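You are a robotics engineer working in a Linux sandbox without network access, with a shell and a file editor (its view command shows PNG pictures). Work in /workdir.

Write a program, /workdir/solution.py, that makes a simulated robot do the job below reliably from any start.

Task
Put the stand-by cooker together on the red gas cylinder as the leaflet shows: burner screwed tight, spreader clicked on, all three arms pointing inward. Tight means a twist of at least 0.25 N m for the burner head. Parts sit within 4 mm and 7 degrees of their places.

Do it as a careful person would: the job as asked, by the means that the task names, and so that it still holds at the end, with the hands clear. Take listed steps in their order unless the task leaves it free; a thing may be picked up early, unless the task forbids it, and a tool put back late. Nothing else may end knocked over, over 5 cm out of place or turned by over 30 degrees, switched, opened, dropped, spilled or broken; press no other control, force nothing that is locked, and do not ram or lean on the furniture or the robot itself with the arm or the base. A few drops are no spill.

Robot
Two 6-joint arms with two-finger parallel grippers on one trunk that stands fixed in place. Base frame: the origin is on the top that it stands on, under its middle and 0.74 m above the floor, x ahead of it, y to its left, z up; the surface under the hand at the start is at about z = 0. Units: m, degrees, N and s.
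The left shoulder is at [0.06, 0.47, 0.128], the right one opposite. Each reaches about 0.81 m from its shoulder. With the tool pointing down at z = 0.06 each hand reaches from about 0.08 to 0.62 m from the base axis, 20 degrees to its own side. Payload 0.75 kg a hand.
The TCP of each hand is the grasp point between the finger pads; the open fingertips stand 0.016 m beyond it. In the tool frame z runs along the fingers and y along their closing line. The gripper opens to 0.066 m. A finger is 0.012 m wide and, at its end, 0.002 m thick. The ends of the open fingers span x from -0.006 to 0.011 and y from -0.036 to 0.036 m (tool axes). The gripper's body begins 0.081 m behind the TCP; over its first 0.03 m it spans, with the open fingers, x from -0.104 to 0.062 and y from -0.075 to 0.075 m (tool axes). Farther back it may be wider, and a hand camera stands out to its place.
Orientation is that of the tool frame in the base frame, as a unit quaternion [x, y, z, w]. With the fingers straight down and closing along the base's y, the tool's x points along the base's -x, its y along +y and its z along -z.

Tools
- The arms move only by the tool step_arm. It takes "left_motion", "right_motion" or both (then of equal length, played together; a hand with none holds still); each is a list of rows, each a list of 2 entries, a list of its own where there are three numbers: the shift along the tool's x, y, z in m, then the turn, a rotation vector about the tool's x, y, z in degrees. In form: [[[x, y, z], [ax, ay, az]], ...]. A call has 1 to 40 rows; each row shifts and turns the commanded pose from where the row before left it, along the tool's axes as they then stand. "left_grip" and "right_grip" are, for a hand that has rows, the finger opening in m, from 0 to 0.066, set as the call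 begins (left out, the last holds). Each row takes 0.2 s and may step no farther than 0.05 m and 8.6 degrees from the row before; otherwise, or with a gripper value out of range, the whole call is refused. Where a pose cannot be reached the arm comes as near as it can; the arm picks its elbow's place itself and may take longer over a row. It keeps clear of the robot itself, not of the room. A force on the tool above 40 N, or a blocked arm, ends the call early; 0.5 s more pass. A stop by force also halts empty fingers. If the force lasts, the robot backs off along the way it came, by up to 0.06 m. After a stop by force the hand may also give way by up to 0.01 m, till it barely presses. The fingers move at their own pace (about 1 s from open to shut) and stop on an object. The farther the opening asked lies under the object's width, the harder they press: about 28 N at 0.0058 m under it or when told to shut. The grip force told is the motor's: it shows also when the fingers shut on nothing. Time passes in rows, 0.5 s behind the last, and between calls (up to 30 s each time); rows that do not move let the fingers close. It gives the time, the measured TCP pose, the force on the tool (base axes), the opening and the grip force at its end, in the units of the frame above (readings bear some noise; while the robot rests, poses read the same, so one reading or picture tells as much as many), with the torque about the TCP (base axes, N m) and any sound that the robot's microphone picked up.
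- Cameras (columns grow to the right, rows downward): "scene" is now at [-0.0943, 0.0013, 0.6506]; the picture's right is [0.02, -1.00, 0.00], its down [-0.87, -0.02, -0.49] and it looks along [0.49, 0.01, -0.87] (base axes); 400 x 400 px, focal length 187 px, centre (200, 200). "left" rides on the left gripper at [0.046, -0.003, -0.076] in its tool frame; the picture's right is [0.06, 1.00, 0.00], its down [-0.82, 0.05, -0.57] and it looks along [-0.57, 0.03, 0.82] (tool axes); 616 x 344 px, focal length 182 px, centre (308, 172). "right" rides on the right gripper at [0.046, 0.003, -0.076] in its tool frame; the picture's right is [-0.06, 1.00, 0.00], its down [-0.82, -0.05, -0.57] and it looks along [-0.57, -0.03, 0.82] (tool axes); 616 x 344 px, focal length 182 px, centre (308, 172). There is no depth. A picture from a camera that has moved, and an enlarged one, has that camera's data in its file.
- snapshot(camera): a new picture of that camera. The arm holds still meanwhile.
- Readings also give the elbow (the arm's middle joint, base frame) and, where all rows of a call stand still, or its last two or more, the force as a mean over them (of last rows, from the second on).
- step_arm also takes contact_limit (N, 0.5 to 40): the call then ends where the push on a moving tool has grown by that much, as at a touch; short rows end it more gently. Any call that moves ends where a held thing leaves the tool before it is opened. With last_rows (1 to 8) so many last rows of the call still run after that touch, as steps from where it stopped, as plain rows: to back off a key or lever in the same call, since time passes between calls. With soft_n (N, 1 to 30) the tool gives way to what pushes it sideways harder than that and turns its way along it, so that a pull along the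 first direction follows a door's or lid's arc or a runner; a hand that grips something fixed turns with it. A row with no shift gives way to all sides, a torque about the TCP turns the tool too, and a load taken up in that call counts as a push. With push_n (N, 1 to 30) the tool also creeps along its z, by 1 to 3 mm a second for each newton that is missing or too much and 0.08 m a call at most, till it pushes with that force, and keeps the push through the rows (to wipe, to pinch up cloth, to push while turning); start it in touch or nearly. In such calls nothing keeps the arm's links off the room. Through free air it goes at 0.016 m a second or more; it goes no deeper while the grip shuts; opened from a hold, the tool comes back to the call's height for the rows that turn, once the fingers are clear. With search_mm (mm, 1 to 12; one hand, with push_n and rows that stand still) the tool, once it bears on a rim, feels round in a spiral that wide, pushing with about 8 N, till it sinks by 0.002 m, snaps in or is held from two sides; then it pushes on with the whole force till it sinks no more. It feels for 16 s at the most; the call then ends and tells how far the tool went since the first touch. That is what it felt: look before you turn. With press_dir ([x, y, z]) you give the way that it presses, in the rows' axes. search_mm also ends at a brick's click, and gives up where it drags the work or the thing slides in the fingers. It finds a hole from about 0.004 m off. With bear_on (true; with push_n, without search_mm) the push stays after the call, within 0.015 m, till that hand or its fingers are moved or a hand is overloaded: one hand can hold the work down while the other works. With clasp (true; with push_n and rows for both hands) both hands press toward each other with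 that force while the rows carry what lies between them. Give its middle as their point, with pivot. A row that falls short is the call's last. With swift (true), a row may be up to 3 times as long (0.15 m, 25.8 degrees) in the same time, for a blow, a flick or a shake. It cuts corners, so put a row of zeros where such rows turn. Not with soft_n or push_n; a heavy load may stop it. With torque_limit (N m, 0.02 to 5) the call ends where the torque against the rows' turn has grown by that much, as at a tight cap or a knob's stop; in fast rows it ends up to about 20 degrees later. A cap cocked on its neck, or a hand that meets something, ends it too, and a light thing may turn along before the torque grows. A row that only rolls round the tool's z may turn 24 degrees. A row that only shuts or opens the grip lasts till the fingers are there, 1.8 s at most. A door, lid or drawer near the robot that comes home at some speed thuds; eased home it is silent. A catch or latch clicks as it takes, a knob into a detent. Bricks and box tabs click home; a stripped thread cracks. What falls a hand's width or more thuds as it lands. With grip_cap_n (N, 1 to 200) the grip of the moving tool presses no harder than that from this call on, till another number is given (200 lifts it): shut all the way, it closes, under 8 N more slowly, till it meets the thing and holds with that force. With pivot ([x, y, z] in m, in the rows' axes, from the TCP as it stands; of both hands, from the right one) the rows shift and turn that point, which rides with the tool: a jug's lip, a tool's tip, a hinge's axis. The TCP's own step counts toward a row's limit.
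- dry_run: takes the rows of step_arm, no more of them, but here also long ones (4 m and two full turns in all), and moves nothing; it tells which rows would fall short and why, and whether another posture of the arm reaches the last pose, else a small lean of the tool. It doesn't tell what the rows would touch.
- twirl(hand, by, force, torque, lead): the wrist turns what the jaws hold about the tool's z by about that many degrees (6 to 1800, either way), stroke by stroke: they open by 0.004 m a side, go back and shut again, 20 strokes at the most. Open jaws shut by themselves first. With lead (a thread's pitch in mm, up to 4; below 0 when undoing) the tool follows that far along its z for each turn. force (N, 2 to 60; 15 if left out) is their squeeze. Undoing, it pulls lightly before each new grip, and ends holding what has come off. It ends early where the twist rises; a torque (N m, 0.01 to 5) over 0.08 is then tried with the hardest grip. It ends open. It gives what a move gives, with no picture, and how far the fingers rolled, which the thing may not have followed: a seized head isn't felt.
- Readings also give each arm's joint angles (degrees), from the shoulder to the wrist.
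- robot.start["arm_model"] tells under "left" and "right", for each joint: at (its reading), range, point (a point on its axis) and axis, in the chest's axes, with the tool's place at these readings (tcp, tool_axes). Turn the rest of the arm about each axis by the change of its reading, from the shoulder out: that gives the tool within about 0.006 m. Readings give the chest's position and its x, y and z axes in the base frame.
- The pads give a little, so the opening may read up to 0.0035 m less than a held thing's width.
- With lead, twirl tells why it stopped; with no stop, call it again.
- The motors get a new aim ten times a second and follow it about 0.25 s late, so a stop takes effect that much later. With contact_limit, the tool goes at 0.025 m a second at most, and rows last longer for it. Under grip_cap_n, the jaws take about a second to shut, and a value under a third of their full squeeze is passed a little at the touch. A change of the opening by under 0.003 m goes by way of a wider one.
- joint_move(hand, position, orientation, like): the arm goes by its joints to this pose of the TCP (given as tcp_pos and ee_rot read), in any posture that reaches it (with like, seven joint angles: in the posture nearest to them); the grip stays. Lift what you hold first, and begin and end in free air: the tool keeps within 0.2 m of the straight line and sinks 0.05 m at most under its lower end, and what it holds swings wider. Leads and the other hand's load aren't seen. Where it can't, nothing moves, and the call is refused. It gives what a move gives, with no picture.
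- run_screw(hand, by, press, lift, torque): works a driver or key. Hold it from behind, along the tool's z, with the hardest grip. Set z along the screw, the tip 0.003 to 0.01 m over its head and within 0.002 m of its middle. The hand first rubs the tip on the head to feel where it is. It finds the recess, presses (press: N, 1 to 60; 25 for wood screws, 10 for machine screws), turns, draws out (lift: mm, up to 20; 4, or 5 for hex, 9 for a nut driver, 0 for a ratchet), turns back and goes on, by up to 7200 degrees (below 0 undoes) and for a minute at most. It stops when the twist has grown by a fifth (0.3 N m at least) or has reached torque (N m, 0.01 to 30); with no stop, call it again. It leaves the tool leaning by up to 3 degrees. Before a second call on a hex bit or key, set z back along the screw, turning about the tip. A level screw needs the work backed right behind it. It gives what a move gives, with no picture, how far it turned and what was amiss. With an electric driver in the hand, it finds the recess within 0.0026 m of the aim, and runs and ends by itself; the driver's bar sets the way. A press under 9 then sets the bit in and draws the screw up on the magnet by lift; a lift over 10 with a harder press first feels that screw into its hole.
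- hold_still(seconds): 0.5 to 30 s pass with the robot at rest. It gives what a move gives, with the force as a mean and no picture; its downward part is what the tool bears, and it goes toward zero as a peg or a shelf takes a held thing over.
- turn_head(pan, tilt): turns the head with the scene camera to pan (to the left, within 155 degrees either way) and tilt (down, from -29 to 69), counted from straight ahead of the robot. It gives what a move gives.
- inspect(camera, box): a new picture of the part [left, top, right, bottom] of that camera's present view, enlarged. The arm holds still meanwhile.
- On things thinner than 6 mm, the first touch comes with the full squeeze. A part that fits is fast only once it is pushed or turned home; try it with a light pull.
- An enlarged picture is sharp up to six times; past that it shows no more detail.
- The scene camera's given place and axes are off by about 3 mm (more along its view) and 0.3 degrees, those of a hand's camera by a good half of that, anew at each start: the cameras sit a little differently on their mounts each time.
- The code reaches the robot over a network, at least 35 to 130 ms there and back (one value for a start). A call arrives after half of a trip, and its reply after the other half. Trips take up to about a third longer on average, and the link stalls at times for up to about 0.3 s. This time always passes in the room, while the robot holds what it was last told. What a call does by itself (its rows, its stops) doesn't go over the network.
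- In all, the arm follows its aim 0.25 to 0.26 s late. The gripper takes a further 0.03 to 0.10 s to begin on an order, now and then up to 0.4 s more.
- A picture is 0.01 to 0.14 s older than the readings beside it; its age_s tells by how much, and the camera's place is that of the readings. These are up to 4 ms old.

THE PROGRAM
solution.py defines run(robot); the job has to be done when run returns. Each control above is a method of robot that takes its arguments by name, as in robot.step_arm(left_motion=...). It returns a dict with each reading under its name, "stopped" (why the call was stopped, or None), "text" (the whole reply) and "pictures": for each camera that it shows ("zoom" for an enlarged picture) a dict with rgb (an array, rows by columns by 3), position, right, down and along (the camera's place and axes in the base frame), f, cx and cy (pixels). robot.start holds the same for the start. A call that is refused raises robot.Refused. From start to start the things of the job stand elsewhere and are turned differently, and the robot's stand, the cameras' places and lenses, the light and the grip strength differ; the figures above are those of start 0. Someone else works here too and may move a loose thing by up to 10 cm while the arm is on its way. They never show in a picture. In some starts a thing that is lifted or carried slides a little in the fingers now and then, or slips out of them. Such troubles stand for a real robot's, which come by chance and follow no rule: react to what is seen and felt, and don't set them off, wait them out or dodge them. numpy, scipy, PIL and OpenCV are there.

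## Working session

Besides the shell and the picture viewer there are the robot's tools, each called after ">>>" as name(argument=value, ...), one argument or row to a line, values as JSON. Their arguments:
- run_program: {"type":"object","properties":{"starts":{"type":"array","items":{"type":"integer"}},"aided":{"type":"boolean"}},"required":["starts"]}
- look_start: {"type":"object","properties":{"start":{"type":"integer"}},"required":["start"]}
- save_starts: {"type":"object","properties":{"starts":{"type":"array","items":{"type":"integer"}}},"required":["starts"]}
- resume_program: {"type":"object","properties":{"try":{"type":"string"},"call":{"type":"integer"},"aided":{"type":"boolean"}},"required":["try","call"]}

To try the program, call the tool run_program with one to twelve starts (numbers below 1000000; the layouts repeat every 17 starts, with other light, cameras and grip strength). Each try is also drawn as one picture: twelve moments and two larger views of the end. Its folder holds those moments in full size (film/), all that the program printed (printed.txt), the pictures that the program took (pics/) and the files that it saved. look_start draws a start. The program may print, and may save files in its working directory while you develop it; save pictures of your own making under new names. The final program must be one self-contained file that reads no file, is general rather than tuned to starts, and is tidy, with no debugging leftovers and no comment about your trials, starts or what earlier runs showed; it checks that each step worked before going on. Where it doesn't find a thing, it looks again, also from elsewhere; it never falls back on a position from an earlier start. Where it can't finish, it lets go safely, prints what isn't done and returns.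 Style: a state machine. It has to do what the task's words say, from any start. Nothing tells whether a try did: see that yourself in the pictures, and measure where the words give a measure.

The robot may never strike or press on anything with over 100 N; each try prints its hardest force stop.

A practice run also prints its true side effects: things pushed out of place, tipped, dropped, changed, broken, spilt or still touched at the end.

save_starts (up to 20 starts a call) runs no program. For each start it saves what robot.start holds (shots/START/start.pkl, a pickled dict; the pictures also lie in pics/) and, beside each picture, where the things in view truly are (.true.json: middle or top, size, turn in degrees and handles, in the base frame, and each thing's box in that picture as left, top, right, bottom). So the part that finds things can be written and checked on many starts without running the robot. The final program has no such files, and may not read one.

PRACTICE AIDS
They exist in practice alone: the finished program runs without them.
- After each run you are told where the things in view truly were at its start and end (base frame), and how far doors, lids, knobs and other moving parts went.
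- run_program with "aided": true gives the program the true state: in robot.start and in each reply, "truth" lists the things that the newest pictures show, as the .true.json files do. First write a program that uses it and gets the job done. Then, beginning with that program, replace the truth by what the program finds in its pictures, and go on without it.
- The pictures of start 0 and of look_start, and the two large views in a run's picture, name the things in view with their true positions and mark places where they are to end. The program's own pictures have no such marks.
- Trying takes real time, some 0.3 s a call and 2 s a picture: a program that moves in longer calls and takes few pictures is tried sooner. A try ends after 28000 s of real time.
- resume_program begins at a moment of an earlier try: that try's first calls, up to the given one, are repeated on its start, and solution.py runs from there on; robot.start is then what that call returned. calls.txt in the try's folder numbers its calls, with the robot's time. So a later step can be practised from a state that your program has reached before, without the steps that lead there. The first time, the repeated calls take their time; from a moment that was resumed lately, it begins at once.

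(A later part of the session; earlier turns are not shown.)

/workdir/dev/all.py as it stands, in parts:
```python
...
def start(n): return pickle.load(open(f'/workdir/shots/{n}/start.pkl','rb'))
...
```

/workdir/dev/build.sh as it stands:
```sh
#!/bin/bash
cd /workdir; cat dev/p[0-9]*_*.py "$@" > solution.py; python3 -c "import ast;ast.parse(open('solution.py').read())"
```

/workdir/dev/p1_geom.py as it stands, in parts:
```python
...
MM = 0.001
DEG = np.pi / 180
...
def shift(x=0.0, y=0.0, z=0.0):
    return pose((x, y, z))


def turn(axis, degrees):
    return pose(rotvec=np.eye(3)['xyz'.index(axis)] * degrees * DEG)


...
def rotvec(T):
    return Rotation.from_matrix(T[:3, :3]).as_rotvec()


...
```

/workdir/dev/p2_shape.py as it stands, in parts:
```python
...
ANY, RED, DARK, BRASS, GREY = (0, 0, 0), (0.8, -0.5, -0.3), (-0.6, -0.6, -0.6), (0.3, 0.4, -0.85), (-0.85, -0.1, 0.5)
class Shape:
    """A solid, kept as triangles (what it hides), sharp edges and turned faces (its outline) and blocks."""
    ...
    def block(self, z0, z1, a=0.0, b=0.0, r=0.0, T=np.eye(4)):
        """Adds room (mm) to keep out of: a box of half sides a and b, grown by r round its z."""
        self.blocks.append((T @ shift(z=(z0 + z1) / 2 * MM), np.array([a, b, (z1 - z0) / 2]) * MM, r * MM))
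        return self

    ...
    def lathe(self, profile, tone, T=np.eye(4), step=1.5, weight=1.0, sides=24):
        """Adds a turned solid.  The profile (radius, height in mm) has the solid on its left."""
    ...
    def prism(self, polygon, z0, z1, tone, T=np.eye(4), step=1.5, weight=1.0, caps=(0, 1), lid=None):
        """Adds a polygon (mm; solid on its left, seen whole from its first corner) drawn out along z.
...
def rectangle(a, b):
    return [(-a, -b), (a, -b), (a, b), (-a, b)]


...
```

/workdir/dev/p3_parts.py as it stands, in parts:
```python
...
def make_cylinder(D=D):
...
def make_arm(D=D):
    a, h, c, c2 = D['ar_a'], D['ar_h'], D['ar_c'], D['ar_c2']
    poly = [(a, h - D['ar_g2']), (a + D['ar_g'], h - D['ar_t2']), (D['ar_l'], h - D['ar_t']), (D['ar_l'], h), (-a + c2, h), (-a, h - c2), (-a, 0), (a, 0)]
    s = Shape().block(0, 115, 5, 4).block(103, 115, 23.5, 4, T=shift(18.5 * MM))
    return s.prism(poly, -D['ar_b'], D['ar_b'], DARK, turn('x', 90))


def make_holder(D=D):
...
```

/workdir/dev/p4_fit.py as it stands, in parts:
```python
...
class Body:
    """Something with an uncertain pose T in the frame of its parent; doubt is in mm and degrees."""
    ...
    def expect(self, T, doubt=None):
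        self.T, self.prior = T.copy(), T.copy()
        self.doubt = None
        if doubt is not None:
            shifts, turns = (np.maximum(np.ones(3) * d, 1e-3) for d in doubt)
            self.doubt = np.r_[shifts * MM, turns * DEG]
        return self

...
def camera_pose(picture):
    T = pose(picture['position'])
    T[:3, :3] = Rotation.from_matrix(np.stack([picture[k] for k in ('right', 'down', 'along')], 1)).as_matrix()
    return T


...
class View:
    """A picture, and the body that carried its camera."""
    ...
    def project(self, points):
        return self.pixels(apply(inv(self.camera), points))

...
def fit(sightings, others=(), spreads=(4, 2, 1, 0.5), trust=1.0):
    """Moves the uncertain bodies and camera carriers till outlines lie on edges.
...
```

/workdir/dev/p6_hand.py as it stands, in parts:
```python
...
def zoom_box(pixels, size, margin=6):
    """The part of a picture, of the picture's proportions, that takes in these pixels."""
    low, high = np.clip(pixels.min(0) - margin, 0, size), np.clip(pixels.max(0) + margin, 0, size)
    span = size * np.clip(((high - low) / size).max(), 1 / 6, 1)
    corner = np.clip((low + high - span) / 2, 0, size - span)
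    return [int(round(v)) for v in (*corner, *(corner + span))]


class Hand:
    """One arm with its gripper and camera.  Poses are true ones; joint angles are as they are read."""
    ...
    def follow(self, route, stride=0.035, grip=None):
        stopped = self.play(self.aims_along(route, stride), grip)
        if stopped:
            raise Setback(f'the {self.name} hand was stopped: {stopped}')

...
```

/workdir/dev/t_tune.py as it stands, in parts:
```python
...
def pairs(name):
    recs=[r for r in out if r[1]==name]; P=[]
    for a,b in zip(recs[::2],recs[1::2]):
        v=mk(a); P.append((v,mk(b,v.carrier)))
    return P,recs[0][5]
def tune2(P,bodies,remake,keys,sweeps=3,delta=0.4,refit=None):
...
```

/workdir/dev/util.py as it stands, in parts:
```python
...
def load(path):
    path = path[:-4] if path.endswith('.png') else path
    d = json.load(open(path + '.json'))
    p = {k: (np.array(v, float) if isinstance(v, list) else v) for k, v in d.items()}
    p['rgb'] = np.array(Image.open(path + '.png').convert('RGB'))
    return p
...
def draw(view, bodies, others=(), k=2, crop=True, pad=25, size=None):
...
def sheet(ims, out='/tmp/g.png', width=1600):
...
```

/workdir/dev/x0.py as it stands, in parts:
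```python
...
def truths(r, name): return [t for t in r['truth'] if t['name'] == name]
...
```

View /workdir/start0/pics/000_scene.png

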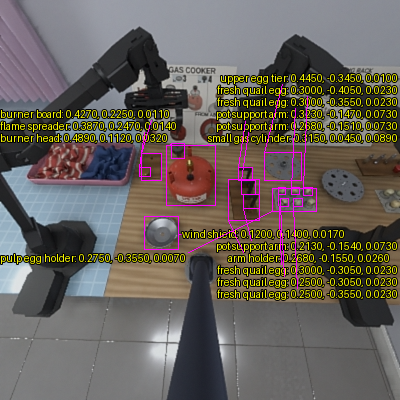

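```bash
cd /workdir/dev; cat > t_tune2.py <<'EOF'
from t_tune import *
import time
for k,(t,m) in pickle.load(open('/tmp/h7.pkl','rb')).items(): H[k].trim,H[k].mount=t,m
which=sys.argv[1]
if which=='holder':
    P,T=pairs('holder'); ho=Body(make_holder(),T); arms=[Body(make_arm(),shift(0,0.055*k,0.0155),parent=ho) for k in(-1,0,1)]
    for vs in P:
        vs[0].carrier.expect(vs[0].carrier.T,(5,1)); fit([(v,b) for v in vs for b in arms],[vs[0].carrier,ho],(5,4,3,2,1,.5))
    def remake(D):
        ho.shape=make_holder(D); s=make_arm(D)
        for a in arms: a.shape=s
    def refit():
        ds=[vs[0].carrier.doubt for vs in P]
        for a in arms: a.expect(a.prior,((.5,.5,.5),(1,1,2)))
        fit([(v,b) for vs in P for v in vs for b in [ho,*arms]],[],(1,.5,.3))
        for a in arms: print(np.r_[a.T[:3,3]/MM,rotvec(a.T)/DEG]); a.doubt=None
    tune2(P,[ho,*arms],remake,'ho_a ho_b ho_x ho_t ho_sa ho_sb ho_h ar_a ar_b ar_h ar_l ar_t ar_t2 ar_g ar_g2 ar_c2'.split(),sweeps=4,refit=refit)
    sheet([draw(vs[1],[ho,*arms],[vs[0].carrier],k=1.5,crop=False) for vs in (P[0],P[6],P[4],P[9])],width=1900,out='/tmp/g1.png')
if which=='cyl':
    P,T=pairs('cyl'); c=Body(make_cylinder(),T)
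    for vs in P:
        vs[0].carrier.expect(vs[0].carrier.T,(5,1)); fit([(v,c) for v in vs],[vs[0].carrier],(4,3,2,1,.5))
    def remake(D): c.shape=make_cylinder(D)
    tune2(P,[c],remake,'so_a so_b si_a si_b zs zv rv stud rod knob0 knob1 knobr knobz bs bz'.split(),sweeps=4)
    sheet([draw(vs[k],[c],[vs[0].carrier],k=1.5,crop=False) for vs in (P[0],P[12]) for k in (0,1)],width=1900,out='/tmp/g2.png')
EOF
ls /tmp/h7.pkl || python3 t_tune.py; (time python3 t_tune2.py holder) > /tmp/o1.txt 2>&1 & (time python3 t_tune2.py cyl) > /tmp/o2.txt 2>&1; wait; cat /tmp/o1.txt /tmp/o2.txt
```

```text
/tmp/h7.pkl
[ -0.3615 -55.0585  14.3773  -0.395    3.1306  -0.4306]
[-0.6064  0.0188 14.4412 -0.3024  3.2885 -0.0238]
[ 0.2025 55.1379 13.9047 -0.2581  2.9381 -0.0393]
0.522 {'ho_a': 45.31, 'ho_b': 85.74, 'ho_x': 14.11, 'ho_t': 12.0, 'ho_sa': 10.18, 'ho_sb': 9.8, 'ho_h': 51.2, 'ar_a': 4.91, 'ar_b': 4.01, 'ar_h': 115.14, 'ar_l': 41.81, 'ar_t': 8.8, 'ar_t2': 12.8, 'ar_g': 6.8, 'ar_g2': 18.8, 'ar_c2': 2.8}
[ -0.7187 -55.1701  14.816   -0.1067   2.7009  -0.2896]
[-0.6625 -0.0536 14.7735 -0.0451  2.6153 -0.0532]
[-0.3543 55.1557 14.6522 -0.0154  2.5842 -0.1053]
0.5365 {'ho_a': 45.52, 'ho_b': 85.74, 'ho_x': 14.11, 'ho_t': 12.13, 'ho_sa': 10.98, 'ho_sb': 10.09, 'ho_h': 50.92, 'ar_a': 4.91, 'ar_b': 3.99, 'ar_h': 115.15, 'ar_l': 41.81, 'ar_t': 8.96, 'ar_t2': 13.6, 'ar_g': 6.8, 'ar_g2': 19.6, 'ar_c2': 3.34}
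[ -0.6362 -55.1874  14.9907  -0.0566   2.055   -0.2275]
[-0.8763 -0.0309 15.0138 -0.0066  2.1434 -0.0334]
[-0.5193 55.1727 14.7524 -0.0165  1.9697 -0.0339]
0.5554 {'ho_a': 45.69, 'ho_b': 85.8, 'ho_x': 14.17, 'ho_t': 12.13, 'ho_sa': 11.04, 'ho_sb': 10.09, 'ho_h': 50.92, 'ar_a': 4.91, 'ar_b': 3.96, 'ar_h': 115.15, 'ar_l': 41.86, 'ar_t': 8.95, 'ar_t2': 13.8, 'ar_g': 7.6, 'ar_g2': 20.24, 'ar_c2': 3.34}
[ -0.5936 -55.2221  15.1175  -0.0443   1.9425  -0.2178]
[-0.8253 -0.0374 15.131  -0.0157  2.0243 -0.0615]
[-0.5079 55.2092 14.913  -0.0198  1.8715 -0.0543]
0.5566 {'ho_a': 45.78, 'ho_b': 85.8, 'ho_x': 14.17, 'ho_t': 12.32, 'ho_sa': 11.06, 'ho_sb': 10.06, 'ho_h': 50.92, 'ar_a': 4.91, 'ar_b': 3.96, 'ar_h': 115.16, 'ar_l': 41.86, 'ar_t': 8.94, 'ar_t2': 13.74, 'ar_g': 7.52, 'ar_g2': 20.53, 'ar_c2': 3.34}

real	0m32.134s
user	0m33.164s
sys	0m0.329s
0.5438 {'so_a': 8.25, 'so_b': 7.03, 'si_a': 5.54, 'si_b': 4.57, 'zs': 158.04, 'zv': 158.14, 'rv': 11.98, 'stud': 4.25, 'rod': 4.4, 'knob0': 43.86, 'knob1': 57.82, 'knobr': 12.76, 'knobz': 140.7, 'bs': 100.38, 'bz': -0.14}
0.5524 {'so_a': 8.25, 'so_b': 7.05, 'si_a': 5.54, 'si_b': 4.57, 'zs': 158.08, 'zv': 158.13, 'rv': 11.99, 'stud': 4.25, 'rod': 4.22, 'knob0': 43.86, 'knob1': 57.82, 'knobr': 12.76, 'knobz': 140.22, 'bs': 100.46, 'bz': -0.2}
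0.5576 {'so_a': 8.24, 'so_b': 7.05, 'si_a': 5.54, 'si_b': 4.56, 'zs': 158.09, 'zv': 158.13, 'rv': 11.99, 'stud': 4.24, 'rod': 3.88, 'knob0': 43.81, 'knob1': 57.6, 'knobr': 12.76, 'knobz': 140.1, 'bs': 100.5, 'bz': -0.27}
0.5593 {'so_a': 8.24, 'so_b': 7.05, 'si_a': 5.54, 'si_b': 4.56, 'zs': 158.09, 'zv': 158.12, 'rv': 11.99, 'stud': 4.24, 'rod': 3.88, 'knob0': 43.01, 'knob1': 56.8, 'knobr': 12.76, 'knobz': 140.1, 'bs': 100.56, 'bz': -0.32}

real	0m34.968s
user	0m32.697s
sys	0m0.298s
```

View /tmp/g1.png

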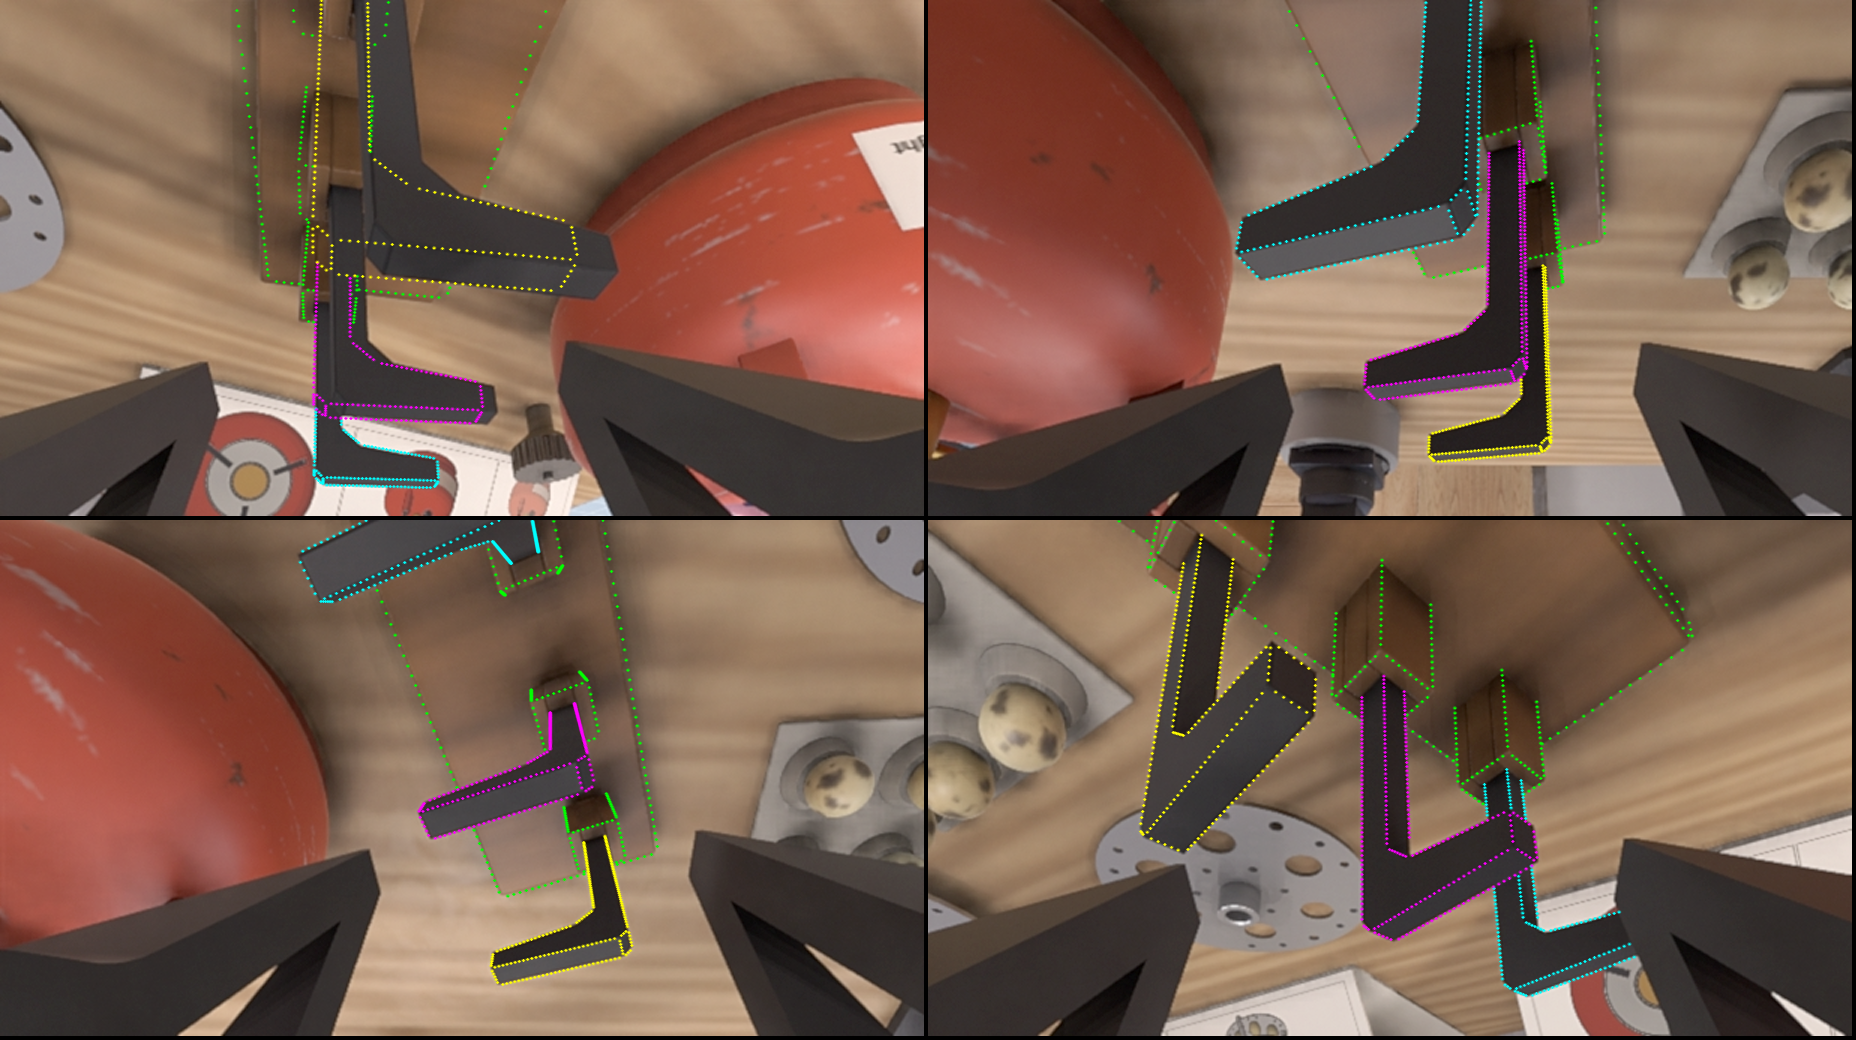

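View /tmp/g2.png

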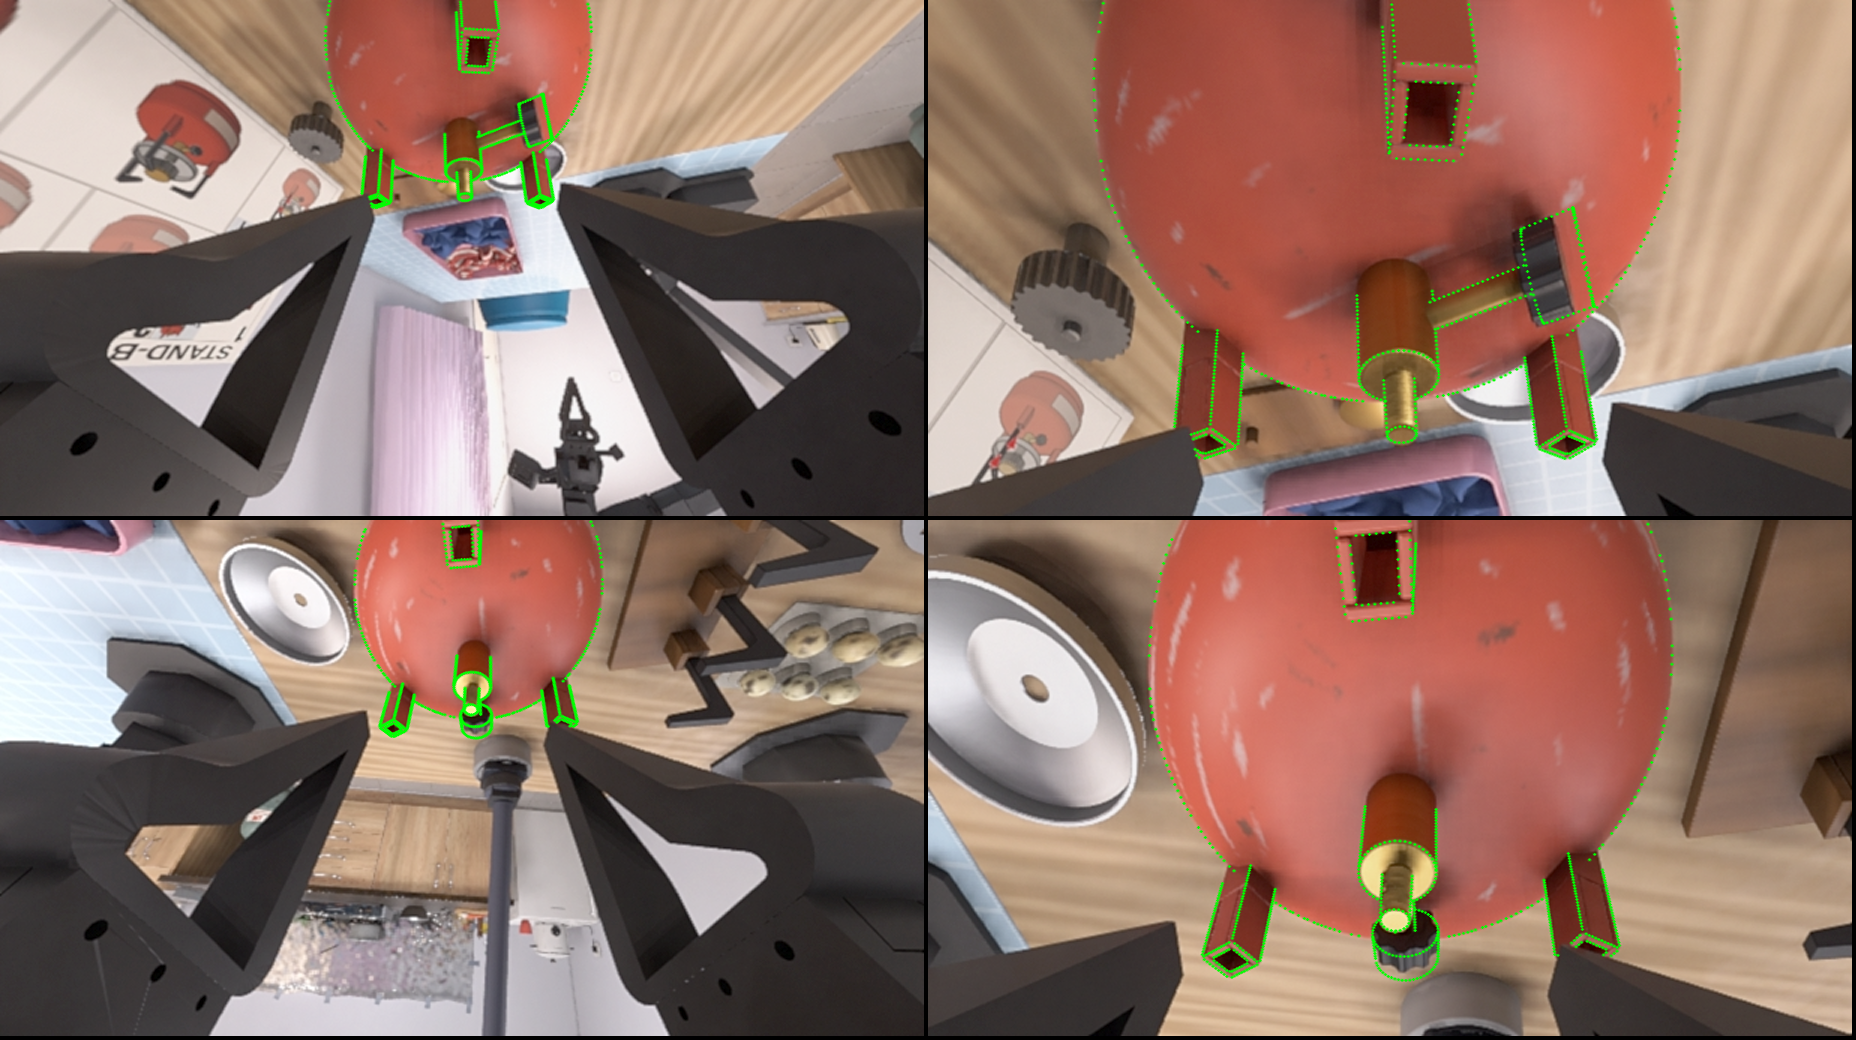

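```bash
cd /workdir/dev; cat > t_tune3.py <<'EOF'
from t_tune import *
for k,(t,m) in pickle.load(open('/tmp/h7.pkl','rb')).items(): H[k].trim,H[k].mount=t,m
which=sys.argv[1]
P,T=pairs(which); make=make_head if which=='head' else make_spreader
c=Body(make(),T)
for vs in P:
    vs[0].carrier.expect(vs[0].carrier.T,(5,.5)); fit([(v,c) for v in vs],[vs[0].carrier],(5,4,3,2,1,.5))
def remake(D): c.shape=make(D)
tune2(P,[c],remake,('hd_r hd_top hd_k0 hd_c0 hd_s hd_pin hd_h' if which=='head' else 'sp_r sp_r2 sp_h sp_lip').split(),sweeps=4)
for vs in P: print(np.r_[(vs[0].carrier.T[:3,3]-vs[0].carrier.prior[:3,3])/MM])
sheet([draw(vs[1],[c],[vs[0].carrier],size=(600,450)) for vs in P],width=1900,out=f'/tmp/g_{which}.png')
EOF
python3 t_tune3.py head > /tmp/o1.txt 2>&1 & python3 t_tune3.py spreader > /tmp/o2.txt 2>&1; wait; cat /tmp/o1.txt /tmp/o2.txt; python3 -c "
from PIL import Image
a,b=Image.open('/tmp/g_head.png'),Image.open('/tmp/g_spreader.png')
W=Image.new('RGB',(max(a.width,b.width),a.height+b.height)); W.paste(a,(0,0)); W.paste(b,(0,a.height)); W.thumbnail((1500,1500)); W.save('/tmp/g.png')"
```

```text
0.4197 {'hd_r': 25.93, 'hd_top': 57.02, 'hd_k0': 37.0, 'hd_c0': 24.0, 'hd_s': 9.35, 'hd_pin': 3.96, 'hd_h': 63.16}
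0.4266 {'hd_r': 25.96, 'hd_top': 57.04, 'hd_k0': 36.95, 'hd_c0': 24.8, 'hd_s': 9.6, 'hd_pin': 3.96, 'hd_h': 63.16}
0.4304 {'hd_r': 25.99, 'hd_top': 57.04, 'hd_k0': 36.92, 'hd_c0': 25.07, 'hd_s': 9.66, 'hd_pin': 3.96, 'hd_h': 63.16}
0.4317 {'hd_r': 26.03, 'hd_top': 57.04, 'hd_k0': 36.92, 'hd_c0': 25.07, 'hd_s': 9.66, 'hd_pin': 3.96, 'hd_h': 63.16}
[ 0.0213  0.3684 -0.633 ]
[-0.265   0.4246 -0.6578]
[ 0.8018 -0.1391 -0.5319]
[ 1.155   0.2102 -0.7739]
[ 0.238   1.0353 -0.8765]
[-0.2181 -0.0383 -0.7342]
0.6238 {'sp_r': 21.83, 'sp_r2': 20.5, 'sp_h': 11.9, 'sp_lip': 2.93}
0.6251 {'sp_r': 21.85, 'sp_r2': 20.5, 'sp_h': 11.81, 'sp_lip': 2.9}
0.6263 {'sp_r': 21.88, 'sp_r2': 20.5, 'sp_h': 11.71, 'sp_lip': 2.9}
0.6264 {'sp_r': 21.9, 'sp_r2': 20.41, 'sp_h': 11.61, 'sp_lip': 2.88}
[-0.9112  0.5936 -0.2985]
[-0.8805 -0.1072 -0.4182]
[ 0.0241  0.4091 -0.9095]
[-0.3834  1.0434  0.4388]
```

View /tmp/g.png

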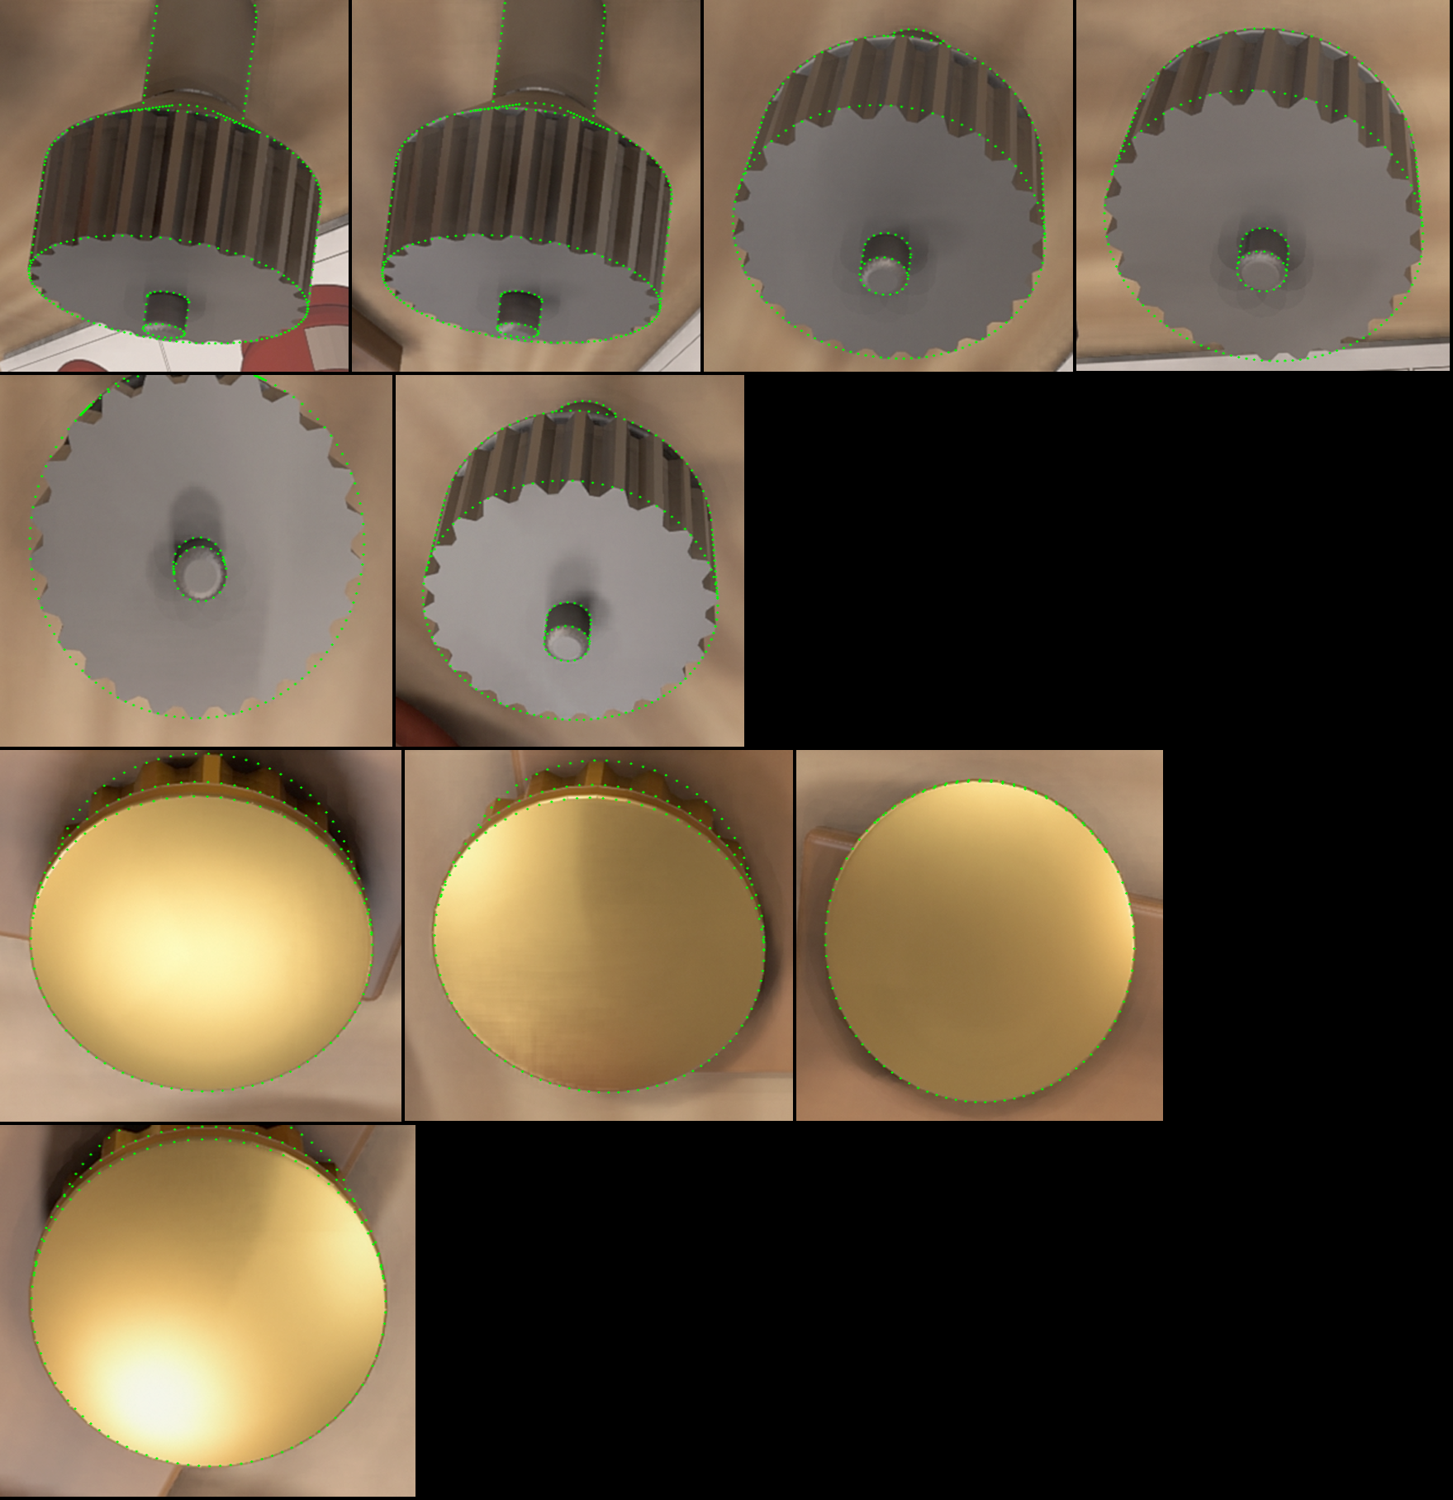

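```bash
cd /workdir/dev; mkdir -p old; cp p*_*.py old/; cat > p3_parts.py <<'EOF'
def make_cylinder():
    body = [(56, 14.4), (68, 17.8), (77.5, 22.1), (85.8, 25.9), (89.6, 33.1), (91, 42), (90.7, 85), (88.9, 96.4),
            (84.4, 104.5), (77.5, 111.4), (68.2, 117.5), (55.9, 121.6), (41.4, 124.9), (24, 126.8), (0, 127.5)]
    s = Shape().lathe(body, RED, step=2.5, weight=0.5, sides=32)
    s.lathe([(12, 126), (12, 158), (0, 158)], ANY, sides=12).lathe([(4.6, 158), (4.3, 178), (0, 178)], ANY, sides=8)
    s.block(0, 102, r=90).block(0, 115, r=78).block(0, 126, r=56).block(0, 154, r=58).block(0, 178, r=12)
    for k in range(3):
        T = turn('z', 120 * k) @ shift(75 * MM)
        s.prism(rectangle(8.2, 7), 116, 158, RED, T, caps=(1,), lid=rectangle(5.5, 4.5)).block(100, 158, 8, 7, T=T)
        s.prism(rectangle(5.5, 4.5)[::-1], 157, 158, ANY, T, caps=(1,), lid=(), weight=1.5)
    return s


def make_shield():
    profile = [(6, 0), (28.5, 0), (56, 19), (56, 33), (54, 33), (54, 20), (28, 2), (6, 2), (6, 0)]
    return Shape().lathe(profile, GREY, step=2.5, sides=32).block(0, 12, r=42).block(10, 33, r=56)


def make_head():
    profile = [(0, 0), (9.7, 0), (9.7, 25), (26, 37), (26, 57), (4, 57), (4, 63), (0, 63)]
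    return Shape().lathe(profile, GREY).block(0, 63, r=10).block(30, 57, r=26)


def make_spreader():
    s = Shape().lathe([(0, 0), (20.4, 0), (20.4, 8.7)], BRASS, weight=0.5).block(0, 12, r=22)
    return s.lathe([(0, 8.7), (21.9, 8.7), (21.9, 11.6), (0, 11.6)], BRASS)


def make_arm():
    """A pot support arm: its foot at the origin, its bar along x."""
    profile = [(5, 94.5), (12.5, 101.3), (42, 106), (42, 115), (-1.7, 115), (-5, 111.7), (-5, 0), (5, 0)]
    s = Shape().prism(profile, -4, 4, DARK, turn('x', 90))
    return s.block(0, 115, 5, 4).block(103, 115, 23.5, 4, T=shift(18.5 * MM))


def make_holder():
    T = shift(14 * MM)
    s = Shape().prism(rectangle(45.7, 85.7), 0, 12, ANY, T, step=4, weight=0.5).block(0, 12, 45, 85, T=T)
    for y in (-55, 0, 55):
        T = shift(y=y * MM)
        s.prism(rectangle(11, 10), 12, 51, ANY, T, step=2.5, weight=0.5, caps=(1,), lid=rectangle(5.5, 4.5))
        s.block(0, 51, 11, 10, T=T)
    return s


def make_leaflet():
    """The leaflet's printed face, leaning back from its foot; other leaflets may stand beside it."""
    T = turn('y', 20)
    return Shape().prism(rectangle(0.5, 210), 0, 282, ANY, T, step=8).block(0, 290, 100, 700, T=T @ shift(0.1))


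EOF
sed -n '/^def make_fingers/,$p' old/p3_parts.py >> p3_parts.py
cat > x5.py <<'EOF'
def run(robot):
    L, R = Hand(robot, 'left'), Hand(robot, 'right')
    R.follow([R.PARK]); L.follow([L.PARK]); robot.turn_head(pan=8, tilt=55)
    S = robot.snapshot(camera='scene'); p = S['pictures']['scene']
    whole = View(p, Body(None, np.eye(4)), camera_pose(p)); out = {'whole': p, 'truth': S['truth'], 'start_truth': robot.start['truth']}
    def zoom(points): return robot.inspect(camera='scene', box=zoom_box(whole.project(np.array(points)), whole.size))['pictures']['zoom']
    out['tiles'] = [zoom(list(itertools.product((0.03, 0.62), ys, (0, 0.05)))) for ys in ((-0.33, 0.14), (0.04, 0.5))]
    for name, r, h in (('small gas cylinder', .1, .18), ('arm holder', .09, .13), ('burner head', .04, .06), ('flame spreader', .03, .02), ('wind shield', .06, .03)):
        for t in truths(S, name)[:1]:
            out[name] = zoom(np.array(list(itertools.product((-r, r), (-r, r), (0, h)))) + [*t['centre'][:2], 0])
    pickle.dump(out, open('data.pkl', 'wb'))
EOF
./build.sh dev/x0.py dev/x5.py
```

```text
(no output)
```

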